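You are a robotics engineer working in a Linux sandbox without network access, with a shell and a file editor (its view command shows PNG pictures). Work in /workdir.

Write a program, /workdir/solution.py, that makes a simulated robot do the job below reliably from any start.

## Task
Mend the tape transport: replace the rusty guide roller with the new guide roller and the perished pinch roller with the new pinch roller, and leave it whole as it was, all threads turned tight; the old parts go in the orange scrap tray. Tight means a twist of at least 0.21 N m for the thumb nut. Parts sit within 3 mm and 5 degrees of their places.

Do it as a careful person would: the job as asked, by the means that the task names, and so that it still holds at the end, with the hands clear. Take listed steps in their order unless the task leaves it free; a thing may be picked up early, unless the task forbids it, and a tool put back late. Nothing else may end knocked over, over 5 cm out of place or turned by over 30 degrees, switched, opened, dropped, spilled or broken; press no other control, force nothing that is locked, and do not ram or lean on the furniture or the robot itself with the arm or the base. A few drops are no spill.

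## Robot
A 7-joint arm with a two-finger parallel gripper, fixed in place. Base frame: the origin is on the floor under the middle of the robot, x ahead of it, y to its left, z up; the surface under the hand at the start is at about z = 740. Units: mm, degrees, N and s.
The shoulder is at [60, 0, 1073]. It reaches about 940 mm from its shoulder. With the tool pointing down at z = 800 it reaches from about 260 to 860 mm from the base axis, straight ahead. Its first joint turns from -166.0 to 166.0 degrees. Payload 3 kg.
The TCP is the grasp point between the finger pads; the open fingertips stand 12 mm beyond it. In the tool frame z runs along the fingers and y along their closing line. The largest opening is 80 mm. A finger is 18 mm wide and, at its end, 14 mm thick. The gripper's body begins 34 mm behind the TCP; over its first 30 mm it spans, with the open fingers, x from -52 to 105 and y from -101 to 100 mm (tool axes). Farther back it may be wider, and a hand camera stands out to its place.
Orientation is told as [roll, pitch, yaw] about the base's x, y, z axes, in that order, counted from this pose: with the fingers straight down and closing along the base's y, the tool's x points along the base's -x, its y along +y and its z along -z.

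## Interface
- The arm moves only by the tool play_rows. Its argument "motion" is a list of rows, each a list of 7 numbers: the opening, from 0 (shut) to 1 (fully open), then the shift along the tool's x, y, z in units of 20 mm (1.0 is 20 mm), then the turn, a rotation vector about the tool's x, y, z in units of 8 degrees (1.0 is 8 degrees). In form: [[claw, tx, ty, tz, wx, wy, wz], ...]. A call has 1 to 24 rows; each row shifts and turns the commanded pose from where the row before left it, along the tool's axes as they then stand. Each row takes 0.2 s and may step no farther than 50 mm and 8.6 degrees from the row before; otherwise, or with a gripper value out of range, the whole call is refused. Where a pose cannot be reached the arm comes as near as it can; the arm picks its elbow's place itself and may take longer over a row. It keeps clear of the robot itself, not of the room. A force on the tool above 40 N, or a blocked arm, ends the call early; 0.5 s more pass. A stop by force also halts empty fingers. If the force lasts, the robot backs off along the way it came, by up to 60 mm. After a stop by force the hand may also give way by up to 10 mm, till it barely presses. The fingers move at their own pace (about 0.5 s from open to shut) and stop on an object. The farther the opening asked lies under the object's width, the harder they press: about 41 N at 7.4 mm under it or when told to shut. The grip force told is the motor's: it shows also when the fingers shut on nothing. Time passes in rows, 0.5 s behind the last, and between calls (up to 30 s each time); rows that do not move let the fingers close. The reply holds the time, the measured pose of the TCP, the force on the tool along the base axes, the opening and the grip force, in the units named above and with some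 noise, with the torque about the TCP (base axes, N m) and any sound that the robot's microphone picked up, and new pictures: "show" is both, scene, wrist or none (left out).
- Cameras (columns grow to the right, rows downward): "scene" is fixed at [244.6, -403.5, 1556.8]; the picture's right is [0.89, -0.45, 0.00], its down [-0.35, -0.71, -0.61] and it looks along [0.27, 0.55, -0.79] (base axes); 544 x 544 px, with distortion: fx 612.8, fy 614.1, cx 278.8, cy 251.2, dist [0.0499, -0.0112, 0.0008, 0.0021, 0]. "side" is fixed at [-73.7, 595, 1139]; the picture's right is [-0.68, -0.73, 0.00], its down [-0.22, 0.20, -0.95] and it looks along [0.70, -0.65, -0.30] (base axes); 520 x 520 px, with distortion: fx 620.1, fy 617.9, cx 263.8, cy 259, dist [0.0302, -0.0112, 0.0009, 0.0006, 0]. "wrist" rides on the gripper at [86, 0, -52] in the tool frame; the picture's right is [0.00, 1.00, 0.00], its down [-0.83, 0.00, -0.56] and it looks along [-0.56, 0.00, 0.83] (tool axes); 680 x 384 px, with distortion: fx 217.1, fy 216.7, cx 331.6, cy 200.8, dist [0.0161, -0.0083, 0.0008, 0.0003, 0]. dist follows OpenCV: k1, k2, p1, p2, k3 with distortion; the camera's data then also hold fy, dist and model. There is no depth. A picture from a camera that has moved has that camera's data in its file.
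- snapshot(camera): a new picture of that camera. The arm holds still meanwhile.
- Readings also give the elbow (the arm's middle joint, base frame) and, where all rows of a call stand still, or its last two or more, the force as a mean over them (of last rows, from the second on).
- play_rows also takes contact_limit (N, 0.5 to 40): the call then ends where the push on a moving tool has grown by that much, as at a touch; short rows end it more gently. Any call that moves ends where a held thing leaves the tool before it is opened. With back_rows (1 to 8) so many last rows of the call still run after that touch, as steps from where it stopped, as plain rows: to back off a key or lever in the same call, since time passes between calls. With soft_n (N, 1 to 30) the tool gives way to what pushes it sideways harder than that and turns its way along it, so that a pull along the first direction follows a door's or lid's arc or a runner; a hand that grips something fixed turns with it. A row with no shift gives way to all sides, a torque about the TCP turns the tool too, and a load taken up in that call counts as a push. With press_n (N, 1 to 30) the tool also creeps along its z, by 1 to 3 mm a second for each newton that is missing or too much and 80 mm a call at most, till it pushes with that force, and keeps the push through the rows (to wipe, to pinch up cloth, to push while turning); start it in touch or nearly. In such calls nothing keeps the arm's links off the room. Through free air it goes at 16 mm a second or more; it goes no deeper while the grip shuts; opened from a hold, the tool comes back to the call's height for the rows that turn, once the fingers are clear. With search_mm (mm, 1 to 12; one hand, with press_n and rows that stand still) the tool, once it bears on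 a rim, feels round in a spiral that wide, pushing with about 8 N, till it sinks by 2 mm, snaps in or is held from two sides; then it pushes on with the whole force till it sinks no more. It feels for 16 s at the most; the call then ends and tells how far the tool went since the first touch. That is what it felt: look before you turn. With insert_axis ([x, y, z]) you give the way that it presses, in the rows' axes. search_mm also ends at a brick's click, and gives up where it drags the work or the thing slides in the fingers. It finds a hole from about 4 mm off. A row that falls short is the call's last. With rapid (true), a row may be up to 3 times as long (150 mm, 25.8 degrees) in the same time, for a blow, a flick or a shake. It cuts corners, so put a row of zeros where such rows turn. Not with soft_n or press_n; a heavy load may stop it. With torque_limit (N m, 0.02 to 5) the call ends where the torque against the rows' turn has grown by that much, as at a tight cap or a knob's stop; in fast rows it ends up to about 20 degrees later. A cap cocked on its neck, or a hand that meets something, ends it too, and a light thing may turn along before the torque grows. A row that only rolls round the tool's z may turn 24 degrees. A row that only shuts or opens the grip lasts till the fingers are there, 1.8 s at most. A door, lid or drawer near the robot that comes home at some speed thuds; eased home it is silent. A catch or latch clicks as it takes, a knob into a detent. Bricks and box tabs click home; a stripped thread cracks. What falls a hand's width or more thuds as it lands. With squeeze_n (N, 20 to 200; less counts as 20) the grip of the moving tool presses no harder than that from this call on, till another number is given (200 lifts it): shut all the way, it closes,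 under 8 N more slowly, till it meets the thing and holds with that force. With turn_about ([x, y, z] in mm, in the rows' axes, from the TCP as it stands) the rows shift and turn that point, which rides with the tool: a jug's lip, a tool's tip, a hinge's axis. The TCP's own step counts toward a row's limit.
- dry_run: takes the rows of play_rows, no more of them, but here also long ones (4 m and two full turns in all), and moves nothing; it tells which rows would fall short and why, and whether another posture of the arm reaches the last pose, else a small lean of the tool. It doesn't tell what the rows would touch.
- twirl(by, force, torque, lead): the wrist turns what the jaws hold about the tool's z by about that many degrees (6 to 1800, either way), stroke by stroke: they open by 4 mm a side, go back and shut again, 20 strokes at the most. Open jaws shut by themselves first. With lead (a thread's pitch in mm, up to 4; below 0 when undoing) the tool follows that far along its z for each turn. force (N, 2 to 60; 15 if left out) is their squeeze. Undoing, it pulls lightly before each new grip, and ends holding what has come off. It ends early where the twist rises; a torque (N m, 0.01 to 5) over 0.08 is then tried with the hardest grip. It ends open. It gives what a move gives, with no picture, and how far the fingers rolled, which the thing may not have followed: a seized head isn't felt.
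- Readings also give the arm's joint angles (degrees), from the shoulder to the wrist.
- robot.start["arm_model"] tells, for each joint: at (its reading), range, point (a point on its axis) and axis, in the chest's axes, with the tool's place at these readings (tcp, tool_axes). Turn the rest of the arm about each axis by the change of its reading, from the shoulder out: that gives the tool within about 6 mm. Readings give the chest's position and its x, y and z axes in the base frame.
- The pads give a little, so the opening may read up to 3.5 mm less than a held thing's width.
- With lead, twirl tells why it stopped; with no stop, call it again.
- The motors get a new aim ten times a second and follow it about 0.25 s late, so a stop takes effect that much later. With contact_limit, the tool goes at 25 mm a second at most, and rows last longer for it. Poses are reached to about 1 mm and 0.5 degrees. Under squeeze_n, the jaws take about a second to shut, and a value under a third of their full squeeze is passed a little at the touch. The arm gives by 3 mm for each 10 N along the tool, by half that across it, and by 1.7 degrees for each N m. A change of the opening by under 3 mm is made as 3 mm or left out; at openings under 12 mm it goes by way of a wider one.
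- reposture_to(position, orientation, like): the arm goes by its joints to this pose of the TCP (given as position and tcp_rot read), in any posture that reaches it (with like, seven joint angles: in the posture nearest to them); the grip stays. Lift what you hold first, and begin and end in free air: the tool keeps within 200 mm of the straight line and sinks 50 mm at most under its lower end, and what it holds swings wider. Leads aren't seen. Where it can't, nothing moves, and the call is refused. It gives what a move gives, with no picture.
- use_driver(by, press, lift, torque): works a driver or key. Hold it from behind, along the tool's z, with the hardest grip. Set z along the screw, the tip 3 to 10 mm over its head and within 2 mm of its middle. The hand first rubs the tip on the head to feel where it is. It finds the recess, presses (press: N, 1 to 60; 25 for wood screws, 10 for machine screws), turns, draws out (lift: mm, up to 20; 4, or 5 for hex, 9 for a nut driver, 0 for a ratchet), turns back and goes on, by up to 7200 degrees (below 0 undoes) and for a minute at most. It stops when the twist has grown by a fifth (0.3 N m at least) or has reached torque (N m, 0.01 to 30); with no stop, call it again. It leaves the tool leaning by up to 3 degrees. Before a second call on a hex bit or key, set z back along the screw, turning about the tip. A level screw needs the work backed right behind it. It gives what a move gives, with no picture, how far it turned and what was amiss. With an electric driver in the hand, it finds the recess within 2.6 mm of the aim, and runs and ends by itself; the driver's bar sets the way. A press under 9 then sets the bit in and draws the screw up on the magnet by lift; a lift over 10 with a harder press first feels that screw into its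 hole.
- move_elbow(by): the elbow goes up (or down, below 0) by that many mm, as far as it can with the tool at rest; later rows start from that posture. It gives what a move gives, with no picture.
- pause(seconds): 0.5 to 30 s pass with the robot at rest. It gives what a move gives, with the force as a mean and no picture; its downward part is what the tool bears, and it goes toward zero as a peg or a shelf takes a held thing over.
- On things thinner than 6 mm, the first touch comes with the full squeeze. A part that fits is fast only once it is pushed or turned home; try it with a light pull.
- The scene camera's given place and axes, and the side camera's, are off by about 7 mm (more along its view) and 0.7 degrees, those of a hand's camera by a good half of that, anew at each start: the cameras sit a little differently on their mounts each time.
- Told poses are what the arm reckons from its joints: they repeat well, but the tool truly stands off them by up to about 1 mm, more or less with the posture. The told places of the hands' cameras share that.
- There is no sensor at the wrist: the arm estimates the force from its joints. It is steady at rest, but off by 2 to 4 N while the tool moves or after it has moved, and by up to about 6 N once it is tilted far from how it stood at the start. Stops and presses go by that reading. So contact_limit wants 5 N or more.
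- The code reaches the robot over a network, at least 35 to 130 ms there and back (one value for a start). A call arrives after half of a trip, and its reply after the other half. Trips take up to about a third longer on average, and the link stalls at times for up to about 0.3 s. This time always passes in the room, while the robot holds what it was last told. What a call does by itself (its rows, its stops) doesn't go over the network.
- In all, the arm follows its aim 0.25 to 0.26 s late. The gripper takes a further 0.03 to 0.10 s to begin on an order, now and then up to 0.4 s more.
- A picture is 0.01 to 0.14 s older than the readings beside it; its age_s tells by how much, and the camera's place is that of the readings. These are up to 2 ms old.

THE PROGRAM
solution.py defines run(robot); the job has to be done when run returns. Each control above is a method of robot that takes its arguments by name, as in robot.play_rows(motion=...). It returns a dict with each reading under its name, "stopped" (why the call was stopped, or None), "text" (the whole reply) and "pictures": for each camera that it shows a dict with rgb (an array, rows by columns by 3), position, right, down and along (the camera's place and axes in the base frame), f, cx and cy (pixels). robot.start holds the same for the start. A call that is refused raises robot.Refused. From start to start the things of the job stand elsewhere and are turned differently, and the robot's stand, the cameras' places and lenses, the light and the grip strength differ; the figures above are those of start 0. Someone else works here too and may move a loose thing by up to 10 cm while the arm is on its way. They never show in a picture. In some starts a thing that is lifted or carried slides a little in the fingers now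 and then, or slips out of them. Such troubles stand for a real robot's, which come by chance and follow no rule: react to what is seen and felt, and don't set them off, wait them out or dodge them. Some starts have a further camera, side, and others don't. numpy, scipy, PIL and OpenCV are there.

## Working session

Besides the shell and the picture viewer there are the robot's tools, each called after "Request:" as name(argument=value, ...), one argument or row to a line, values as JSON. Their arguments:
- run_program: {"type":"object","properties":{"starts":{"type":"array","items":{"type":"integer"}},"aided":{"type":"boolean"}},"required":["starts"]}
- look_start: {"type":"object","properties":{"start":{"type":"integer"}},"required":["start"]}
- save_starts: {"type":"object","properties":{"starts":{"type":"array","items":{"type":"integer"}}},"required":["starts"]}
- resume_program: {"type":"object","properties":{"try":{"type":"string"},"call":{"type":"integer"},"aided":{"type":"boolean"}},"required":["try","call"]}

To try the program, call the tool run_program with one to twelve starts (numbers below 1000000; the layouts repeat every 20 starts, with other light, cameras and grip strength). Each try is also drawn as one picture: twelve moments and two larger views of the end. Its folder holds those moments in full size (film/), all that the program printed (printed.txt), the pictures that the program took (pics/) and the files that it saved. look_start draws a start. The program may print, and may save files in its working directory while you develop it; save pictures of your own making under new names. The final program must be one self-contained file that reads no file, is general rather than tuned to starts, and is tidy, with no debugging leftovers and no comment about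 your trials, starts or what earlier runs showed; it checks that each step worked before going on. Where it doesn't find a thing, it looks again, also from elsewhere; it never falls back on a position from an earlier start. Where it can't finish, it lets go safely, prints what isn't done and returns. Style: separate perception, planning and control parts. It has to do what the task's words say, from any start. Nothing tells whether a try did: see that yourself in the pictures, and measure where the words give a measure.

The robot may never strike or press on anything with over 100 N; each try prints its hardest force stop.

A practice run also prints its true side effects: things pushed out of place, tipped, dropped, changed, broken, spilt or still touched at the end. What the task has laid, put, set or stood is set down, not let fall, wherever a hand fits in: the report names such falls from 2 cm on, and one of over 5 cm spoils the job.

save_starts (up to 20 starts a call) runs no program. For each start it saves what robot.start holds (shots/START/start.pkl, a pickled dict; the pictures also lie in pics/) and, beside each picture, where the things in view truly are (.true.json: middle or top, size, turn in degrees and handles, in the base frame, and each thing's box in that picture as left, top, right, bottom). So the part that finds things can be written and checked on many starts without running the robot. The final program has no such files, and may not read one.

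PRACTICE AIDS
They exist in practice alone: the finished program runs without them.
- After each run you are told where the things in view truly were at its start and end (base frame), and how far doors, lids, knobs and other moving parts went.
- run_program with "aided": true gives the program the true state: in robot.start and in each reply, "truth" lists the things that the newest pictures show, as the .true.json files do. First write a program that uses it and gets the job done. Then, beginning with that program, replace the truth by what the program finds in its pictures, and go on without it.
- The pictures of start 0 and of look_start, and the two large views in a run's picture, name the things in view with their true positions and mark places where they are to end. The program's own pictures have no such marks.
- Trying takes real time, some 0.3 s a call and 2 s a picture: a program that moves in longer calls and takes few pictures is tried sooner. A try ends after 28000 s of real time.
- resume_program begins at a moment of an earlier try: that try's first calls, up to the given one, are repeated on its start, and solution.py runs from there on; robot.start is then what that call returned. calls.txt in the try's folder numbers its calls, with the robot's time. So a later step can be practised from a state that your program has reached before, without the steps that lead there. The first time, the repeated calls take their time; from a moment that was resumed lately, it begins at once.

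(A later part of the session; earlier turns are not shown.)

```bash
cd /workdir; cat src/40_view.py src/45_fit.py src/47_find.py; cat dev/build.sh; cat dev/shim.py; cat dev/lg.sh
```

```text
# ======================================================================================
# Perception
# ======================================================================================

# Colour weights that give each cue's contrast, indexed by the cue.
CUE_WEIGHTS = np.array([[0, 0, 0], [0, 0, 0], [-0.33, -0.34, -0.33], [0.8, -0.5, -0.3],
                        [0.45, 0.3, -0.75]], np.float32)
DIRECTIONS = 12


def sample(image, pixels):
    """Bilinear samples of an image at an array of pixels."""
    flat = np.asarray(pixels, np.float32).reshape(-1, 2)
    padded = np.concatenate([flat, np.zeros((1024 - len(flat) % 1024, 2), np.float32)])
    values = cv2.remap(image, padded.reshape(-1, 1024, 2), None, cv2.INTER_LINEAR,
                       borderMode=cv2.BORDER_REPLICATE)
    values = values.reshape(-1, *image.shape[2:])[:len(flat)]
    return values.reshape(*np.shape(pixels)[:-1], *image.shape[2:])


class View:
    """A picture with its camera."""

    def __init__(self, picture, correction=None):
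        axes = np.array([picture["right"], picture["down"], picture["along"]], float).T
        self.told = frame(picture["position"], Rotation.from_matrix(axes).as_matrix())
        self.pose = self.told if correction is None else self.told @ correction
        self.focal = np.array([picture["f"], picture.get("fy", picture["f"])], float)
        self.centre = np.array([picture["cx"], picture["cy"]], float)
        self.lens = np.array(picture.get("dist", np.zeros(5)), float)
        self.image = cv2.GaussianBlur(np.asarray(picture["rgb"], np.float32), (0, 0), 0.6)
        self.size = np.array(self.image.shape[1::-1])
        self.in_front = []      # (shape, pose, margin) of things that hide part of the picture

    @property
    def eye(self):
        return self.pose[:3, 3]

    def relative_to(self, origin):
        """The same view with everything told in another frame."""
        view, back = copy(self), inverse(origin)
        view.pose = back @ self.pose
        view.in_front = [(shape, back @ pose, margin) for shape, pose, margin in self.in_front]
        return view

    @property
    def tool(self):
        """For the hand's camera: where the tool stood."""
        return self.told @ inverse(CAMERA_MOUNT)

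    def pixels(self, points):
        """Where points, given in the camera's own frame, show."""
        depth = np.maximum(points[..., 2], 1.0)
        x, y = points[..., 0] / depth, points[..., 1] / depth
        k1, k2, p1, p2, k3 = self.lens
        r2 = np.minimum(x * x + y * y, 4.0)
        radial = 1 + r2 * (k1 + r2 * (k2 + r2 * k3))
        bent = np.stack([x * radial + 2 * p1 * x * y + p2 * (r2 + 2 * x * x),
                         y * radial + p1 * (r2 + 2 * y * y) + 2 * p2 * x * y], -1)
        return bent * self.focal + self.centre

    def project(self, points):
        return self.pixels(place(inverse(self.pose), points))

    def cast(self, pixels, height):
        """Where the lines of sight through pixels meet a level plane; NaN where they miss it."""
        flat = cv2.undistortPoints(((pixels - self.centre) / self.focal).reshape(-1, 1, 2),
                                   np.eye(3), self.lens).reshape(-1, 2)
        rays = np.column_stack([flat, np.ones(len(flat))]) @ self.pose[:3, :3].T
        fall = np.where(rays[:, 2] < -0.05, rays[:, 2], np.nan)
        return self.eye + rays * ((height - self.eye[2]) / fall)[:, None]

    def scale_at(self, point):
        """Pixels per mm at a point."""
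        return self.focal[0] / max(place(inverse(self.pose), point)[2], 20.0)

    def shows(self, points, margin=2):
        """Whether points lie before the camera and within the picture."""
        local = place(inverse(self.pose), points)
        return (local[..., 2] > 20) & self.contains(self.pixels(local), margin)

    def contains(self, pixels, margin=2):
        return ((pixels >= margin) & (pixels <= self.size - 1 - margin)).all(-1)

    def hides(self, points, owner=None):
        """Which points are behind a known thing other than the one they belong to."""
        hit = np.zeros(len(points), bool)
        for shape, pose, margin in self.in_front:
            if shape is not owner:
                back = inverse(pose)
                hit |= shape.blocks(place(back, points), place(back, self.eye), margin)
        return hit

    def visible_edges(self, shape, pose, screened=True):
        """The shape's edge samples in sight, with their pixels and pixel normals."""
        edges = shape.edges(place(inverse(pose), self.eye))
        index = np.flatnonzero(edges.facing)
        if screened:
            index = index[~self.hides(place(pose, edges.points[index]), shape)]
        edges = Edges(*(column[index] for column in edges))
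        at, ahead, beside = self.project(place(pose, np.stack(
            [edges.points, edges.points + 0.2 * edges.tangents, edges.points + 0.2 * edges.outward])))
        normals = unit(ahead - at)[:, ::-1] * [1, -1]
        normals *= np.where(((beside - at) * normals).sum(1) < 0, -1, 1)[:, None]
        keep = self.shows(place(pose, edges.points), 4 if screened else -40)
        return Edges(*(column[keep] for column in edges)), at[keep], normals[keep]

    def find_edges(self, at, normals, cues, reach):
        """Offset along each normal to the best nearby edge, and that edge's contrast."""
        steps = np.arange(-np.ceil(reach) - 1, np.ceil(reach) + 1.1, 0.5)
        line = at[:, None] + steps[None, :, None] * normals[:, None]
        sideways = (normals[:, ::-1] * [1, -1])[:, None]
        profile = sum(sample(self.image, line + k * sideways) for k in (-1, 0, 1)) / 3
        fall = profile[:, :-2] - profile[:, 2:]
        contrast = np.where((cues <= ANY)[:, None], np.linalg.norm(fall, axis=2) / np.sqrt(3),
                            (fall * CUE_WEIGHTS[cues][:, None]).sum(2))
        before, middle, after = contrast[:, :-2], contrast[:, 1:-1], contrast[:, 2:]
        offsets = steps[2:-2]
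        merit = np.where((middle >= before) & (middle >= after), np.sqrt(np.maximum(middle, 0)), 0)
        merit = merit * np.exp(-0.5 * (offsets / (0.8 * reach)) ** 2)
        best = (np.arange(len(at)), merit.argmax(1))
        bend = np.minimum(before[best] - 2 * middle[best] + after[best], -1e-6)
        fine = np.clip(0.25 * (before[best] - after[best]) / bend, -0.25, 0.25)
        return offsets[best[1]] + fine, np.where(merit[best] > 0, middle[best], 0)

    @cached_property
    def colours(self):
        """For each pixel: brightness, and red and blue against green, all as logarithms."""
        logs = np.log(self.image + 6.0)
        return np.dstack([logs.mean(2), logs[..., 0] - logs[..., 1], logs[..., 2] - logs[..., 1]])

    @cached_property
    def edge_maps(self):
        """For each of some directions, how clearly an edge runs across it close to each pixel."""
        across, down = (cv2.Sobel(self.image, cv2.CV_32F, *order, scale=0.25) for order in ((1, 0), (0, 1)))
        xx, xy, yy = ((a * b).mean(2) for a, b in ((across, across), (across, down), (down, down)))
        clear = (xx + yy) / (xx + yy + 80.0)
        direction = 0.5 * np.arctan2(2 * xy, xx - yy)
        maps = [clear * np.cos(direction - np.float32(np.pi * k / DIRECTIONS)) ** 8
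                for k in range(DIRECTIONS)]
        return np.stack([cv2.GaussianBlur(cv2.dilate(one, None), (0, 0), 0.8) for one in maps])


Sighting = namedtuple("Sighting", "pose score")


def align(pairs, poses_for, spread, reaches):
    """Find the values at which shapes lie on the edges in their pictures.

    pairs holds (view, shape); poses_for(values) gives a pose for each pair; spread tells how far
    each value is expected to be from zero; reaches are the search widths of the rounds in pixels.
    """
    spread = np.maximum(spread, 1e-4)
    values = np.zeros(len(spread))
    for reach in reaches:
        matches = []
        for (view, shape), pose in zip(pairs, poses_for(values)):
            edges, at, normals = view.visible_edges(shape, pose)
            offsets, contrast = view.find_edges(at, normals, edges.cue, reach)
            matches.append((view, edges.points, at + offsets[:, None] * normals,
                            normals * (contrast / np.hypot(contrast, 8.0))[:, None]))

        def misses(trial):
            return np.concatenate([((view.project(place(pose, points)) - found) * normals).sum(1)
                                   for (view, points, found, normals), pose
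                                   in zip(matches, poses_for(trial))])

        miss = misses(values)
        slopes = np.stack([(misses(values + step) - miss) / 0.01 for step in 0.01 * np.eye(len(values))], 1)
        change = np.zeros(len(values))
        for tolerance in (0.6 * reach, 0.4 * reach, 0.3 * reach):
            weights = 1 / (1 + ((miss + slopes @ change) / tolerance) ** 2) ** 2
            change = -np.linalg.solve(slopes.T @ (slopes * weights[:, None]) + np.diag(spread ** -2),
                                      slopes.T @ (weights * miss) + values / spread ** 2)
        values = values + change
    return values


def refine(shape, pose, view, spread, reaches=(3, 2.5, 2, 1.5, 1.5)):
    return nudged(pose, align([(view, shape)], lambda values: [nudged(pose, values)], spread, reaches))


def is_made_of(colours, material):
    low, high = np.array(material, np.float32).T
    return ((colours >= low) & (colours <= high)).all(-1)


def edge_weights(edges):
    return np.where(edges.cue == CREASE, 0.3, 1.0)


def edge_support(view, shape, pose):
    """The share of the shape's outline that the picture confirms."""
    edges, at, normals = view.visible_edges(shape, pose)
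    offsets, contrast = view.find_edges(at, normals, edges.cue, 2.0)
    found = contrast ** 2 / (contrast ** 2 + 25) * np.exp(-0.5 * (offsets / 0.8) ** 2)
    weights = edge_weights(edges)
    whole = edge_weights(view.visible_edges(shape, pose, screened=False)[0]).sum()
    return float(found @ weights / max(weights.sum(), 0.5 * whole, 20.0))


def visible_share(view, shape, pose):
    """How much of the outline that faces the camera is in the picture and not behind something."""
    eye = place(inverse(pose), view.eye)
    return len(view.visible_edges(shape, pose)[1]) / max(shape.edges(eye).facing.sum(), 1)


def colour_support(view, shape, pose):
    """The share of the shape's visible surface that has its material's colour, or may have it under glare."""
    right = [np.ones(1)]
    for material, points in shape.patches(place(inverse(pose), view.eye)):
        points = place(pose, points)
        points = points[view.shows(points) & ~view.hides(points, shape)]
        colours = sample(view.colours, view.project(points))
        washed_out = is_made_of(colours * [1, 1.6, 1.6], material) | is_made_of(colours * [1, 2.6, 2.6], material)
        glare = 0.8 * washed_out * (colours[:, 0] > 4.6) + 0.7 * (colours[:, 0] > 5.4)
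        right.append(np.minimum(is_made_of(colours, material) + glare, 1))
    return float(np.concatenate(right).mean())


def judge(shape, pose, view):
    return Sighting(pose, edge_support(view, shape, pose) * (0.2 + 0.8 * colour_support(view, shape, pose)))


def best_shift(view, shape, pose, shifts, screened=False):
    """Try the shape at many shifts from a pose; return the one that suits the edges best."""
    edges, _, normals = view.visible_edges(shape, pose, screened)
    if len(normals) < 12:
        return Sighting(pose, 0.0)
    some = slice(None, None, 1 + len(normals) // 250)
    points, normals = place(pose, edges.points[some]), normals[some]
    weights = edge_weights(edges)[some]
    direction = np.rint(np.arctan2(normals[:, 1], normals[:, 0]) / np.pi * DIRECTIONS).astype(int) % DIRECTIONS
    pixels = np.rint(view.project(points + shifts[:, None])).astype(int)
    x, y = np.moveaxis(np.clip(pixels, 0, view.size - 1), -1, 0)
    scores = (view.edge_maps[direction, y, x] * view.contains(pixels, 1)) @ weights / weights.sum()
    return Sighting(shifted(pose, shifts[scores.argmax()]), float(scores.max()))


def lattice(reaches, step):
    """Shifts up to the given reaches along x, y and z."""
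    spans = [step * np.arange(-int(reach / step), int(reach / step) + 1) for reach in reaches]
    return np.stack(np.meshgrid(*spans), -1).reshape(-1, 3)


def best_of(shape, guesses, view, spread, count, admits=lambda shape, pose, view: True):
    """Refine the most promising of some rough sightings; return the best one, if any."""
    tried, best = [], None
    for guess in sorted(guesses, key=lambda one: -one.score):
        if sum(flat_distance(guess.pose[:3, 3], pose[:3, 3]) < 15 for pose in tried) >= max(4, count // 3):
            continue
        if not admits(shape, guess.pose, view):
            continue
        tried.append(guess.pose)
        sighting = judge(shape, refine(shape, guess.pose, view, spread), view)
        if (best is None or sighting.score > best.score) and admits(shape, sighting.pose, view):
            best = sighting
        if len(tried) == count:
            break
    return best


FREE = (6, 6, 6, 12, 12, 12)        # how freely a loose part is fitted: mm, then degrees
LEVEL = (6, 6, 1, 0, 0, 3)          # the same for a thing that stands on the table
SURE = 0.45                         # the least score of a sighting that is believed
FAINT = 0.3                         # the same where something else speaks for it, too


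def coloured_blobs(view, material, height, least, most):
    """The middles of patches of a colour whose area, in square mm at that height, is in a range."""
    mask = cv2.morphologyEx(is_made_of(view.colours, material).astype(np.uint8), cv2.MORPH_OPEN, np.ones((3, 3)))
    count, labels = cv2.connectedComponents(cv2.dilate(mask, np.ones((5, 5))))
    middles = []
    for label in range(1, count):
        pixels = np.argwhere((labels == label) & (mask > 0))[:, ::-1].astype(float)
        points = view.cast(pixels, height)
        if len(pixels) >= 25 and not np.isnan(points).any():
            middle = points.mean(0)
            if least <= len(pixels) / view.scale_at(middle) ** 2 <= most:
                middles.append(view.project(middle))
    return middles


def likely_cells(view, part, middle, reach):
    """Pixels, some 20 mm apart, round which the picture has both the part's colour and edges."""
    cells = middle + lattice((reach, reach, 0), 20.0)
    cells = cells[(np.linalg.norm(cells - middle, axis=1) <= reach + 10) & view.shows(cells, 8)]
    cells = cells[~view.hides(cells + 30 * UP, part.shape)]
    around = view.project(cells[:, None] + lattice((14, 14, 0), 2.0))
    share = is_made_of(sample(view.colours, around), part.material).mean(1)
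    edges = sample(view.edge_maps.max(0), around).mean(1)
    return list(view.project(cells[(share > 0.15) & (edges > 0.12)]))


def rough_sightings(shape, view, pixels, stances, reach):
    """The best shift near each of some pixels, for each stance given as (rotation, height)."""
    guesses = []
< truncated lines 299-310 >
...ll)
    return visible_share(view, shape, pose) > 0.55 and all(
        (other.distance(place(inverse(at), points)) < -1.8).mean() < 0.05
        for other, at, _ in view.in_front if other is not shape)


def find_assembly(view, table):
    """Look for the whole transport by its red bridge."""
    guesses = []
    for pixel in coloured_blobs(view, RED, table + PLATE_HEIGHT + 45, 300, 4000):
        bridge = view.cast(pixel, table + PLATE_HEIGHT + 45)[0]
        shifts = lattice((36, 36, 0), max(3.0, 2.0 / view.scale_at(bridge)))
        for yaw in range(0, 360, 4):
            pose = frame(bridge, about_z(yaw)) @ frame([-POST[0], -POST[1], -45])
            guesses.append(best_shift(view, ASSEMBLY, pose, shifts))
    return best_of(ASSEMBLY, guesses, view, (8, 8, 8, 1, 1, 3), 6)


def track_level_thing(shape, pose, view, reach=6.0):
    """Fit a thing that stands on the table near the pose at which it was last seen."""
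    guess = best_shift(view, shape, pose, lattice((reach, reach, 0), 1.0), screened=True)
    return judge(shape, refine(shape, guess.pose, view, LEVEL), view)


def find_plate(pose, view):
    """Look for the plate, whatever is on it, in a wide area round a former pose."""
    shifts = lattice((130, 130, 0), 3.0)
    guesses = [best_shift(view, PLATE, nudged(pose, np.r_[0, 0, 0, 0, 0, yaw]), shifts) for yaw in range(-45, 46, 3)]
    return best_of(PLATE, guesses, view, LEVEL, 5)


def find_level_thing(shape, view, table):
    """Look for the tray or the board anywhere in the picture."""
    half = shape.bounds[1][2] / 2
    pixels = [view.project(view.cast(pixel, table + half)[0] - half * UP)
              for pixel in coloured_blobs(view, shape.solids[0].material, table + half, 3000, 40000)]
    stances = [(about_z(yaw), table) for yaw in range(0, 180, 5)]
    return best_of(shape, rough_sightings(shape, view, pixels, stances, 30), view, LEVEL, 4)


def resting_stances(part, floors):
    """Ways in which a part may stand, lean or lie on floors of the given heights."""
    if part.round:
        tilts = (0, 25, 55, 90) if part.reversible else (0, 30, 65, 100, 145, 180)
        rotations = [about_z(yaw) @ turn([tilt, 0, 0]) for tilt in tilts
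                     for yaw in range(0, 360, 45 if 0 < tilt < 180 else 360)]
    else:
        rotations = [about_z(yaw) @ turn([tilt, 0, 0]) for tilt in (0, 90) for yaw in range(0, 180, 5)]
    return [(rotation, floor - part.shape.underside(frame(rotation=rotation)))
            for floor in floors for rotation in rotations]


def polished(part, sighting, view):
    """Try fits from other tilts near a sighting, and keep the best."""
    if sighting is None:
        return None
    pose = upright(part, sighting.pose)
    starts = [level(pose)]
    starts += [nudged(pose, np.r_[0, 0, 0, 14 * heading(way)]) for way in range(0, 360, 90)]
    shifts = lattice((3, 3, 3), 1.0)
    fits = [refine(part.shape, best_shift(view, part.shape, start, shifts, screened=True).pose, view, FREE)
            for start in starts]
    best = max([sighting] + [judge(part.shape, fit, view) for fit in fits], key=lambda one: one.score)
    return best._replace(pose=upright(part, best.pose))


def track_part(part, pose, view):
    """Fit a part near the pose at which it is expected."""
    guess = best_shift(view, part.shape, pose, lattice((7, 7, 3), 1.0), screened=True)
    return polished(part, judge(part.shape, refine(part.shape, guess.pose, view, FREE), view), view)


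def track_on_pin(part, seat, view):
    """Fit a part on its pin, at whatever height."""
    rises = np.arange(-1.0, part.pin_top - part.seat[2, 3] + part.height / 2, 0.5)
    guess = best_shift(view, part.shape, seat, np.outer(rises, UP), screened=True)
    spread = (0.7, 0.7, 3, 0.5, 0.5, 1)
    return max((judge(part.shape, refine(part.shape, start, view, spread), view) for start in (seat, guess.pose)),
               key=lambda one: one.score)


def rested(part, sighting, view, floors):
    """The sighting laid flat on one of some floors, if the picture allows that."""
    pose = sighting.pose
    top = max((side * pose[:3, k] for k in ((2,) if part.round else (1, 2)) for side in (-1, 1)),
              key=lambda axis: axis[2])
    flat = frame(pose[:3, 3], turn_onto(top, UP) @ pose[:3, :3])
    gap = min((floor - part.shape.underside(flat) for floor in floors), key=abs)
    if angle_between(top, UP) > 14 or abs(gap) > 7:
        return sighting
    sight = pose[:3, 3] - view.eye
    flat = refine(part.shape, shifted(flat, sight * gap / sight[2]), view, (3, 3, 0.1, 0, 0, 3))
    flat = judge(part.shape, flat, view)
    return flat if flat.score > 0.88 * sighting.score else sighting


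def find_part(part, view, middle, reach, floors):
    """Look for a loose part, however it lies, within reach of a point."""
    if part.round:
        pixels = likely_cells(view, part, np.array([*middle[:2], floors[0] + part.height / 2]), reach)
    else:
        pixels = [pixel for pixel in coloured_blobs(view, part.material, floors[0], 300, 8000)
                  if flat_distance(view.cast(pixel, floors[0])[0], middle) < reach + 60]
    guesses = rough_sightings(part.shape, view, pixels, resting_stances(part, floors), 11 if part.round else 30)
    return polished(part, best_of(part.shape, guesses, view, FREE, 12, is_plausible), view)


def squared(part, held):
    """A pose in the tool's frame, centred between the pads and turned as their faces would leave it."""
    closing = np.array([0.0, 1.0, 0.0])
    if part.round:
        normal = unit(closing - (closing @ held[:3, 2]) * held[:3, 2])
    else:
        normal = max((side * held[:3, k] for k in (1, 2) for side in (-1, 1)), key=lambda axis: axis @ closing)
    return frame(held[:3, 3] * [1, 0, 1], turn_onto(normal, closing) @ held[:3, :3])


def find_held(part, view, expected):
    """How a part sits in the fingers, in the tool's frame."""
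    view = view.relative_to(view.tool)
    shifts = lattice((9, 0, 9), 0.75)
    guesses = [best_shift(view, part.shape, nudged(squared(part, expected), np.r_[0, 0, 0, 0, pitch, 0]),
                          shifts, screened=True) for pitch in (0, -4, 4, -9, 9, -16, 16, -25, 25, -36, 36)]
    return best_of(part.shape, guesses, view, (3, 0.7, 3, 3, 6, 2), 4)


def anchored(seen, gripped):
    """A picture tells a held part's distance poorly; unless it has slid, the grip tells that better."""
    sight = unit(seen[:3, 3] - CAMERA_MOUNT[:3, 3])
    change = seen[:3, 3] - gripped[:3, 3]
    depth = change @ sight
    stayed = np.linalg.norm(change - depth * sight) < 1.0 and abs(depth) < 2.5
    return shifted(seen, -(0.6 if stayed else 0.1) * depth * sight)


def calibrate(views, plate, opening):
    """From pictures of the transport: how the hand's camera is off its told place, and the plate's pose."""
    def seen_at(view, pose, values):
        return view.told @ inverse(nudged(np.eye(4), values[:6])) @ inverse(view.told) @ pose

    def plate_at(values):
        return nudged(plate, np.r_[values[6:9], 0, 0, values[9]])

    fits = [refine(ASSEMBLY, best_shift(view, ASSEMBLY, plate, lattice((18, 18, 18), 1.8), screened=True).pose,
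                   view, (5, 5, 5, 1, 1, 1), (4, 3, 2, 2, 1.5)) for view in views]
    corners = lattice((80, 80, 0), 80.0)
    spread = np.array([5, 5, 5, 0.5, 0.5, 0.5, 20, 20, 10, 5])

    def mismatch(values):
        return np.concatenate([(place(seen_at(view, plate_at(values), values), corners) - place(fit, corners)).ravel()
                               for view, fit in zip(views, fits)] + [values / spread])

    rough = least_squares(mismatch, np.zeros(10), loss="soft_l1").x
    bare = [copy(view) for view in views]
    for view in bare:
        view.in_front = []
    pads = pad_shape(opening)
    # Only the pads tell a camera that sits lower on the hand from a plate that lies higher.
    lower = np.r_[CAMERA_MOUNT[2, :3], 0, 0, 0, 0, 0, -1, 0]
    rough = max((rough + drop * lower for drop in np.arange(-16, 16, 0.6)),
                key=lambda values: sum(edge_support(view, pads, seen_at(view, view.tool, values)) for view in bare))
    pairs = [(view, ASSEMBLY) for view in views] + [(view, pads) for view in bare]

    def poses_for(change):
        values = rough + change
        return ([seen_at(view, plate_at(values), values) for view in views]
                + [seen_at(view, view.tool, values) for view in views])

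    change = align(pairs, poses_for, spread, (4, 3, 2, 2, 1.5, 1.5))
    support = [edge_support(view, shape, pose) for (view, shape), pose in zip(pairs, poses_for(change))]
    score = min(min(support[:len(views)]), np.mean(support[len(views):]))
    return nudged(np.eye(4), (rough + change)[:6]), Sighting(plate_at(rough + change), score)


class BareTable:
    """A map of where the table top has been seen to be bare."""
    STEP, REACH = 5.0, 450.0

    def __init__(self, plate, view):
        span = np.arange(-self.REACH, self.REACH + 1, self.STEP)
        grid = np.stack(np.meshgrid(span, span, [-PLATE_HEIGHT], indexing="ij"), -1)[:, :, 0]
        self.plate, self.cells = plate, place(plate, grid)
        beyond = np.maximum(np.abs(grid[..., 0]) - 120, np.abs(grid[..., 1]) - 75)
        around = self.cells[(beyond > 15) & (beyond < 60) & view.shows(self.cells)]
        self.colour = np.median(sample(view.colours, view.project(around)), axis=0)
        self.bare = np.zeros(grid.shape[:2], bool)
        self.rooms = np.zeros(grid.shape[:2])

    def add(self, view):
        alike = (np.abs(sample(view.colours, view.project(self.cells)) - self.colour) < (0.6, 0.07, 0.09)).all(-1)
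        self.bare |= alike & view.shows(self.cells) & (np.linalg.norm(self.cells - view.eye, axis=-1) < 520)
        even = cv2.medianBlur(self.bare.astype(np.uint8), 3)
        self.rooms = self.STEP * cv2.distanceTransform(np.pad(even, 1), cv2.DIST_L2, 5)[1:-1, 1:-1]

    def room(self, points):
        """How far points are from anything that isn't bare table."""
        index = np.rint((place(inverse(self.plate), points)[:, :2] + self.REACH) / self.STEP).astype(int)
        return self.rooms[tuple(np.clip(index, 0, len(self.rooms) - 1).T)]

    def spots(self, room):
        return self.cells[::3, ::3][self.rooms[::3, ::3] >= room]
#!/bin/bash
cd /workdir; cat src/*.py > solution.py
for f in "$@"; do cat dev/$f.py >> solution.py; done
python -m pyflakes solution.py 2>/dev/null | grep -v redefinition; python -m py_compile solution.py && wc -l solution.py


# ---------------- dev shim ----------------
import pickle as _pk, time as _time, traceback as _tb
_LOG = open("log.txt", "w"); _VIEWS = []; _STATE = {"truth": {}, "calls": 0, "t": 0.0}
_NAMES = {"new guide roller": "guide roller", "new pinch roller": "pinch roller", "plate": "tape transport plate", "scrap tray": "orange scrap tray"}
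np.set_printoptions(precision=1, suppress=True, linewidth=220)
def _log(*a):
    print(f"[{_STATE['calls']:3d} {_STATE['t']:5.0f}s cpu{_time.process_time():4.0f}]", *a, file=_LOG, flush=True)
class _Spy:
    def __init__(self, robot):
        self._r, self.start, self.Refused = robot, robot.start, robot.Refused
    def __getattr__(self, name):
        def call(**kw):
            r = getattr(self._r, name)(**kw)
            _STATE["calls"] += 1; _STATE["t"] = r.get("time_s", _STATE["t"])
            if name == "snapshot":
                _STATE["truth"] = {t["name"]: t for t in r.get("truth", [])}
                _STATE["pic"] = r["pictures"][kw["camera"]]
            elif name == "dry_run":
                _log("   dry", r["text"][:100].replace("\n", " "))
            else:
                extra = {k: v for k, v in r.items() if k not in ("time_s", "position", "tcp_rot", "ft_force", "torque", "grip_width", "grip_force", "stopped", "text", "pictures", "joint angles", "elbow", "chest position", "chest axes", "truth", "joints allow a turn about the tool's z of", "stops so far")}
                _log("   ", name[:4], len(kw.get("motion", [])), *[k[:4] for k in kw if k not in ("motion", "squeeze_n")], np.array(r["position"]), np.array(r["tcp_rot"]), "F", np.array(r["ft_force"]), "Tz", r["torque"][2], "w", r["grip_width"], "STOP " + r["stopped"][:70] if r["stopped"] else "", str(extra)[:200] if extra else "")
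            return r
        return call
def _err(name, pose):
    t = _STATE["truth"].get(_NAMES.get(name, name))
    if not t: return ""
    d = pose[:3, 3] - np.array(t.get("centre", t.get("top")))
    return f"err {d} true tilt {t.get('tilt')} yaw {t['yaw']}"
def _wrap(cls, name, before=None, after=None):
    f = getattr(cls, name)
    def g(self, *a, **k):
        if before: before(self, *a)
        r = f(self, *a, **k)
        if after: after(self, r, *a)
        return r
    setattr(cls, name, g)
def _nm(a): return [x.name for x in a if hasattr(x, "name")]
for _n in ("survey", "take_stock", "look_for_support", "look_for", "inspect", "aim_at", "pick_up", "set_down", "fit", "line_up", "unscrew", "screw_down", "tighten", "bring"):
    _wrap(Worker, _n, before=lambda self, *a, _n=_n: _log("==", _n, *_nm(a)))
_wrap(Worker, "recover", before=lambda self, m: _log("== RECOVER", m))
_wrap(Eyes, "believe", after=lambda self, r, shape, s, least: _log("  see", shape.name, "-" if s is None else f"{s.score:.2f} {s.pose[:3,3]} tilt {tilt_of(s.pose):.0f} yaw {bearing(s.pose[:3,0]):.1f} {_err(shape.name, s.pose)}", "" if r else "REJECTED"))
def _looked(self, r):
    _VIEWS.append(dict(call=_STATE["calls"], png=cv2.imencode(".png", np.asarray(_STATE["pic"]["rgb"], np.uint8))[1], pic={k: v for k, v in _STATE["pic"].items() if k != "rgb"}, correction=self.correction, poses={s.name: p for s, p in self.scene.poses.items()}, part=self.arm.part and self.arm.part.name, held=self.arm.held, opening=self.arm.opening, truth=_STATE["truth"]))
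    _log("  look", len(_VIEWS) - 1)
_wrap(Eyes, "look", after=_looked)
_wrap(Worker, "rise_over_seat", after=lambda self, r, part: _log("  rise", part.name, round(r, 1)))
_find_held = find_held
def find_held(part, view, expected):
    s = _find_held(part, view, expected)
    _log("  held", part.name, f"{s.score:.2f}", s.pose[:3, 3], f"skew {skew_of(part, s.pose):.1f}", "moved", difference(s.pose, expected), _err(part.name, view.tool @ s.pose))
    return s
_calibrate = calibrate
def calibrate(*a):
    c, s = _calibrate(*a); _log("  cal", f"{s.score:.2f}", difference(c, np.eye(4)), s.pose[:3, 3], _err("plate", s.pose)); return c, s
_run = run
def run(robot):
    try: _run(_Spy(robot))
    except Exception: _log(_tb.format_exc()); print(_tb.format_exc()[-900:])
    finally:
        _pk.dump(_VIEWS, open("views.pkl", "wb")); print("calls", _STATE["calls"], "time", _STATE["t"], "cpu", round(_time.process_time()))
#!/bin/bash
# lg.sh run from to [grep -v pattern]
awk -v a=$2 -v b=$3 '{c=substr($0,2,3)+0; if(c>=a&&c<=b) print}' /workdir/runs/$1/log.txt | grep -v "${4:-  look}" | sed -E "s/^\[(...) *[0-9]*s cpu....\] */\1 /; s/\{'mean force[^}]*\}//; s/ +/ /g; s/\[ /[/g; s/ \]/]/g; s/true tilt/tt/" | cut -c1-210
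```

```bash
cd /workdir; ls runs | tail -8; grep -n "==" runs/018_start0/log.txt | cut -c1-70 | tr '\n' ';' | sed -E 's/ +/ /g; s/cpu [0-9]*//g' | cut -c1-3500; echo; dev/lg.sh 018_start0 228 300 | cut -c1-170
```

```text
015_start0
016_start0
017_start0
017_start3
018_start0
018_start3
018_start4
018_start8
1:[ 0 0s ] == survey;13:[ 10 36s ] == take_stock;26:[ 17 52s ] == bring thumb nut;27:[ 17 52s ] == pick_up thumb nut;28:[ 17 52s ] == aim_at thumb nut;37:[ 23 76s ] == unscrew;90:[ 74 165s ] == set_down thumb nut;99:[ 81 178s ] == inspect thumb nut;104:[ 84 180s ] == bring roller bridge;105:[ 84 180s ] == pick_up roller bridge;106:[ 84 180s ] == aim_at roller bridge;118:[ 92 193s ] == set_down roller bridge;127:[ 99 205s ] == inspect roller bridge;132:[102 207s ] == bring rusty guide roller;133:[102 207s ] == pick_up rusty guide roller;134:[102 207s ] == aim_at rusty guide roller;146:[110 218s ] == set_down rusty guide roller scrap tray;156:[117 236s ] == inspect rusty guide roller;162:[120 239s ] == bring new guide roller;163:[120 239s ] == look_for new guide roller;164:[120 239s ] == inspect new guide roller;172:[125 248s ] == pick_up new guide roller;173:[125 248s ] == aim_at new guide roller;185:[133 258s ] == fit new guide roller;187:[134 262s ] == line_up new guide roller;200:[140 271s ] == inspect new guide roller;206:[143 273s ] == bring perished pinch roller;207:[143 273s ] == pick_up perished pinch roller;208:[143 273s ] == aim_at perished pinch roller;220:[151 285s ] == set_down perished pinch roller scrap tray;230:[157 302s ] == inspect perished pinch roller;237:[160 304s ] == bring new pinch roller;238:[160 304s ] == look_for new pinch roller;239:[160 304s ] == inspect new pinch roller;245:[163 311s ] == pick_up new pinch roller;246:[163 311s ] == aim_at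 new pinch roller;258:[171 321s ] == fit new pinch roller;260:[172 325s ] == line_up new pinch roller;277:[180 335s ] == inspect new pinch roller;283:[183 337s ] == bring roller bridge;284:[183 337s ] == pick_up roller bridge;285:[183 337s ] == aim_at roller bridge;296:[191 348s ] == fit roller bridge;298:[192 352s ] == line_up roller bridge;320:[203 363s ] == inspect roller bridge;326:[206 365s ] == bring thumb nut;327:[206 365s ] == pick_up thumb nut;328:[206 365s ] == aim_at thumb nut;340:[215 378s ] == fit thumb nut;342:[216 382s ] == line_up thumb nut;353:[220 386s ] == screw_down;397:[263 467s ] == tighten;421:[286 492s ] == tighten;448:[312 518s ] == tighten;461:[324 531s ] == inspect thumb nut;

228 play 1 [500.7 50. 824.7] [-0.1 -0.1 -74.8] F [-2.5 -1.8 -0.1] Tz -0.03 w 38.1 
229 play 11 [501.4 49.7 823.6] [0.2 0.2 166.] F [-3. -1.5 1.6] Tz 0.12 w 38.1 
230 play 1 [500. 49.5 825.2] [-0.4 -0.2 165.5] F [-2. -0.2 0.5] Tz -0.07 w 38.1 
231 play 1 [500.2 49.8 825.1] [-0.4 -0.2 165.5] F [-1.9 0.6 0.7] Tz -0.1 w 27.3 
232 play 11 torq [500.9 49.3 824.3] [0.1 0.1 -74.9] F [0.1 -4.6 0.1] Tz 0.13 w 27.3 
233 play 1 [500. 49.5 824.2] [0.1 0.1 -74.4] F [-2. -2.1 0.3] Tz 0.06 w 38.1 
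234 play 11 [500.6 49.8 823.4] [0. 0.1 165.7] F [0.3 -2. 1.] Tz -0.23 w 38.1 
235 play 1 [500.7 49.9 823.5] [-0.1 -0.3 165.6] F [-1.3 -3.1 -0.8] Tz -0.08 w 27.3 
236 play 11 torq [500.6 49.2 823.] [0.1 0.1 -74.8] F [-1.3 -2.1 1.4] Tz 0.02 w 27.3 
237 play 1 [500.7 49.2 823.] [0.1 0.1 -74.8] F [-0.9 -2.2 1.2] Tz 0.05 w 38.1 
238 play 11 [500.5 49.7 823.2] [-0.3 -0.2 165.7] F [-0.8 -1.1 0.4] Tz -0.04 w 38.1 
239 play 1 [500.4 49.7 823.2] [-0.3 -0.3 165.6] F [-1.6 -1.4 -0.3] Tz -0.06 w 27.3 
240 play 11 torq [500.9 49.3 822.3] [0.1 0. -75.1] F [-2.5 -1.7 3.] Tz -0.05 w 27.3 
241 play 1 [500.7 49.1 821.1] [0. 0. -74.7] F [-3.5 -1.9 -1.5] Tz -0.03 w 38.1 
242 play 11 [500.9 49.8 821.7] [0. -0.1 165.7] F [-2.1 -1.2 0.1] Tz 0.01 w 38.1 
243 play 1 [500.4 49.6 821.8] [0. -0.1 165.3] F [-1.9 -2.5 0.5] Tz 0.09 w 38.1 
244 play 1 [500.2 49.6 822.7] [0. -0.1 165.3] F [-3.6 -0.9 0.5] Tz 0.06 w 27.3 
245 play 11 torq [500.8 49. 821.9] [0.1 0.1 -75.] F [-2.4 -1.7 3.] Tz -0.04 w 27.3 
246 play 1 [500.6 49.1 820.9] [0. 0.1 -74.7] F [-1.9 -3. -0.2] Tz -0.05 w 38.1 
247 play 11 [500.4 49.1 821.3] [0.1 0.1 165.9] F [-1.2 -1.1 0.3] Tz -0.13 w 38.1 
248 play 1 [500.5 49.4 821.3] [0. 0.1 165.2] F [-3.7 -1.9 1.6] Tz -0.16 w 27.3 
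249 play 11 torq [500.5 49.1 820.6] [0.1 0. -74.9] F [-1.5 -1.7 0.9] Tz -0.02 w 27.0 
250 play 1 [500.5 49.1 820.5] [0.1 0. -74.9] F [-1.7 -2. 0.7] Tz 0.02 w 38.1 
251 play 11 [500.5 49.8 820.5] [-0.1 -0.2 165.8] F [-2.1 -1.7 1.1] Tz 0.06 w 38.1 
252 play 1 [500.4 49.4 820.4] [-0.1 -0.3 165.1] F [-3.1 -2.4 1.1] Tz 0.05 w 27.0 
253 play 11 torq [500.7 49.2 819.7] [0.1 0.1 -75.] F [-1.7 -2.1 2.8] Tz 0.0 w 27.0 
254 play 1 [500.7 49.3 818.5] [0.1 0.1 -75.] F [-1. -2.8 1.8] Tz -0.02 w 38.1 
255 play 11 [500.3 48.9 819.5] [-0.3 0. 165.2] F [-3.3 -1.9 1.2] Tz -0.07 w 38.1 
256 play 1 [500.7 49.6 820.1] [-0.2 0. 165.3] F [-0.3 -2.6 1.4] Tz -0.1 w 38.1 
257 play 1 [500.3 49.5 819.6] [0.1 -0.1 165.3] F [-4.5 -2.7 -1.4] Tz -0.08 w 27.0 
258 play 11 torq [500.6 49. 819.] [0. 0.1 -74.6] F [-4. -4.8 0.2] Tz 0.11 w 27.0 
259 play 1 [501.2 49.9 818.9] [0. 0.1 -74.7] F [-3.3 -1.7 -1.4] Tz 0.06 w 38.1 
260 play 11 [500.7 49.8 819.1] [0.3 -0.1 165.8] F [-0.2 -1.5 0.9] Tz 0.1 w 38.1 
261 play 1 [500.7 49.4 819.] [0.2 -0.1 165.7] F [-3.1 -2.3 2.8] Tz 0.1 w 27.0 
262 play 11 torq [500. 49.8 818.5] [0. 0.1 107.8] F [-3.1 -1. 1.6] Tz 0.08 w 27.0 STOP stopped in row 4: the torque grew by the amount asked; the commanded p {'stopped in
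263 play 1 [500.1 49.8 818.5] [0. 0.1 107.8] F [-2. -1.6 1.] Tz 0.05 w 37.8 
263 == tighten
264 play 3 [500.2 49.8 818.6] [0. 0. 45.4] F [-1.1 -1.8 1.1] Tz -0.08 w 37.5 
265 play 1 [500.3 49.7 818.7] [0. 0. 45.9] F [-1. -3. 0.1] Tz -0.11 w 27.0 
266 play 2 [500.5 49.8 818.7] [0. 0. 41.3] F [-2.3 0.7 0.2] Tz 0.35 w 27.0 
267 play 2 [499.9 49.3 818.7] [0. 0. 36.1] F [-3.6 -1.7 1.] Tz 0.32 w 27.3 
268 play 2 [500.2 49.5 818.6] [0. -0.1 30.8] F [-0.2 -1.5 -0.4] Tz 0.06 w 27.0 
269 play 2 [500.1 49.4 818.6] [0. 0.3 25.7] F [-2.9 -2.4 0.8] Tz 0.05 w 26.7 
270 play 2 [500.3 49.5 818.6] [-0.1 0.1 21.3] F [-1.7 -1.4 -0.2] Tz 0.21 w 26.7 
271 play 2 [500.5 49.5 818.6] [0. 0.2 16.5] F [-1.6 -2.8 -0.5] Tz 0.5 w 26.7 
272 play 2 [500.5 49.5 818.6] [0. 0.2 11.2] F [-0.8 -3. 0.3] Tz 0.25 w 27.0 
273 play 2 [500.8 49.4 818.6] [0. 0.1 6.1] F [0.9 -1.5 -0.9] Tz 0.26 w 27.3 
274 play 2 [500.9 49.4 818.6] [0. 0.1 0.8] F [-1.5 -2.2 2.1] Tz 0.17 w 27.0 
275 play 2 [500.9 49.3 818.6] [0. 0.1 -4.] F [-0.5 -2.4 0.1] Tz -0.03 w 26.7 
276 play 2 [501. 49.2 818.6] [0. 0.1 -9.] F [-2.7 -1.2 0.5] Tz 0.18 w 26.7 
277 play 2 [501. 49.2 818.5] [0. 0.1 -13.3] F [-2.2 -3.3 -0.2] Tz 0.41 w 26.7 
278 play 2 [500.4 49.3 818.5] [0. 0. -18.6] F [-3.7 -1.5 2.] Tz 0.25 w 27.0 
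279 play 2 [500.5 49.2 818.6] [0. 0. -23.8] F [-2. -3.4 -0.6] Tz 0.2 w 27.3 
280 play 2 [500.4 49.3 818.5] [0. -0.1 -29.1] F [-3.4 -3.6 -0.6] Tz 0.03 w 27.0 
281 play 2 [500.4 49.2 818.6] [0. -0.1 -34.] F [-2.2 -3.2 1.6] Tz 0.13 w 27.0 
282 play 1 [500.5 49.2 818.6] [0. -0.1 -34.5] F [-1.2 -0.8 0.1] Tz 0.02 w 37.8 
283 play 9 [500.5 49.1 818.7] [0. 0.1 165.9] F [-1. -2.3 0.5] Tz -0.01 w 37.8 
284 play 1 [500.6 49.4 818.8] [0.1 0.1 165.7] F [-2.1 -1.6 0.8] Tz -0.07 w 26.7 
285 play 11 torq [500.2 49.5 818.9] [0. 0. 154.9] F [-2.8 -2.4 0.] Tz 0.1 w 27.6 STOP stopped in row 2: the torque grew by the amount asked; the commanded p {'stopped in 
286 play 1 [500.2 49.4 818.9] [-0.1 -0.1 162.6] F [-3.8 -1.6 -0.1] Tz -0.16 w 37.8 
286 == tighten
287 play 5 [500.7 49. 818.5] [0. -0.3 53.9] F [-2.7 -0.8 0.8] Tz 0.02 w 37.8 
288 play 1 [499.6 49.6 819.6] [-0.1 0.1 48.] F [-1.6 -2.3 -0.6] Tz -0.1 w 37.8 
289 play 1 [500. 50.1 819.7] [-0.1 0.1 46.4] F [-1. -1.5 -1.4] Tz -0.03 w 37.8 
290 play 1 [500.1 49.9 819.8] [-0.1 0.1 46.5] F [-0.8 -1.8 -1.6] Tz -0.11 w 26.7 
291 play 2 [500.4 50.1 819.9] [0. 0.1 42.1] F [-0.1 -3.6 1.4] Tz 0.26 w 27.0 
292 play 2 [500.3 49.9 819.8] [0. 0.1 36.7] F [-2.2 -3.2 0.9] Tz 0.24 w 27.3 
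293 play 2 [500.6 50. 819.8] [0. 0.1 31.5] F [-0.6 -3.3 0.1] Tz 0.19 w 27.3 
294 play 2 [500.6 49.9 819.8] [0. 0.1 26.7] F [-0.9 -2.9 -2.5] Tz -0.03 w 27.0 
295 play 2 [500.8 49.8 819.7] [0. 0.1 21.4] F [-1.4 -3.7 -1.] Tz 0.03 w 26.7 
296 play 2 [500.6 49.7 819.7] [0. 0. 17.2] F [0. -1.2 1.] Tz 0.37 w 26.7 
297 play 2 [500.7 49.6 819.7] [0. 0. 12.] F [-0.3 -2.3 -0.1] Tz 0.4 w 27.0 
298 play 2 [500.4 49.5 819.6] [0. -0.1 6.7] F [-2.1 -1.8 -0.1] Tz 0.17 w 27.3 
299 play 2 [500.6 49.5 819.6] [0.1 -0.1 1.7] F [-1.5 -3. 0.2] Tz 0.16 w 27.3 
300 play 2 [500.6 49.4 819.6] [0. -0.1 -3.3] F [-3.9 -3. 0.8] Tz 0.07 w 27.0 
```

```bash
cd /workdir; grep -m3 "mean force" runs/018_start0/log.txt | cut -c1-400; grep -h -o "'[a-z ]*':" runs/018_start*/log.txt | sort | uniq -c; grep -h "sound\|heard" runs/018_start*/log.txt | cut -c1-260 | head; for s in 0 3 4 8; do grep -h "rise" runs/018_start$s/log.txt | sed -E 's/.*rise//' | tr '\n' ';'; echo; done; ls runs/018_start0; sed -n 1,12p runs/018_start0/calls.txt | cut -c1-200
```

```text
[ 21    73s cpu  39]     play 1 [501.9  50.5 881.1] [-0.3  0.3 30.1] F [-2.5 -1.7  0.9] Tz -0.15 w 38.1  {'mean force': [-2.5, -1.67, 0.88]}
[ 26    79s cpu  39]     play 1 [501.1  49.8 820.5] [  0.2  -0.1 -74. ] F [-3.6 -0.7  0.5] Tz -0.03 w 26.7  {'mean force': [-2.54, -0.57, 1.04]}
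[ 28    83s cpu  39]     play 1 [502.1  50.1 821.6] [  0.1   0.4 166.3] F [-2.9 -2.1 -0.1] Tz 0.04 w 37.5  {'mean force': [-4.05, -2.28, -0.2]}
    376 'mean force':
 new guide roller 39.4; new guide roller -0.0; new pinch roller 39.3; new pinch roller -0.3; roller bridge 21.9; roller bridge -0.4; thumb nut 13.6; thumb nut 5.3;
 new guide roller 40.1; new guide roller 0.0; new pinch roller 40.1; new pinch roller 0.0; roller bridge 21.9; roller bridge 0.2; thumb nut 14.0; thumb nut 6.6;
 new guide roller 39.8; new guide roller 1.3; new pinch roller 39.8; new pinch roller 32.6; new pinch roller 40.1; new pinch roller 1.0; roller bridge 22.0; roller bridge -0.4; thumb nut 14.3; thumb nut 5.8;
 new guide roller 40.0; new guide roller 0.1; new pinch roller 40.1; new pinch roller 31.8; new pinch roller 39.8; new pinch roller -0.4; roller bridge 21.8; roller bridge -0.6; thumb nut 14.0; thumb nut 5.9; thumb nut 13.9; thumb nut 5.7; thumb nut 14.3; thumb nut 5.6;
calls.txt
film
film.png
log.txt
pics
printed.txt
solution.py
views.pkl
1 15.0 s play_rows
2 15.1 s snapshot
3 26.0 s play_rows
4 26.1 s snapshot
5 29.4 s play_rows
6 29.5 s snapshot
7 32.9 s play_rows
8 32.9 s snapshot
9 36.3 s play_rows
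10 36.4 s snapshot
11 41.4 s play_rows
12 41.4 s snapshot
```

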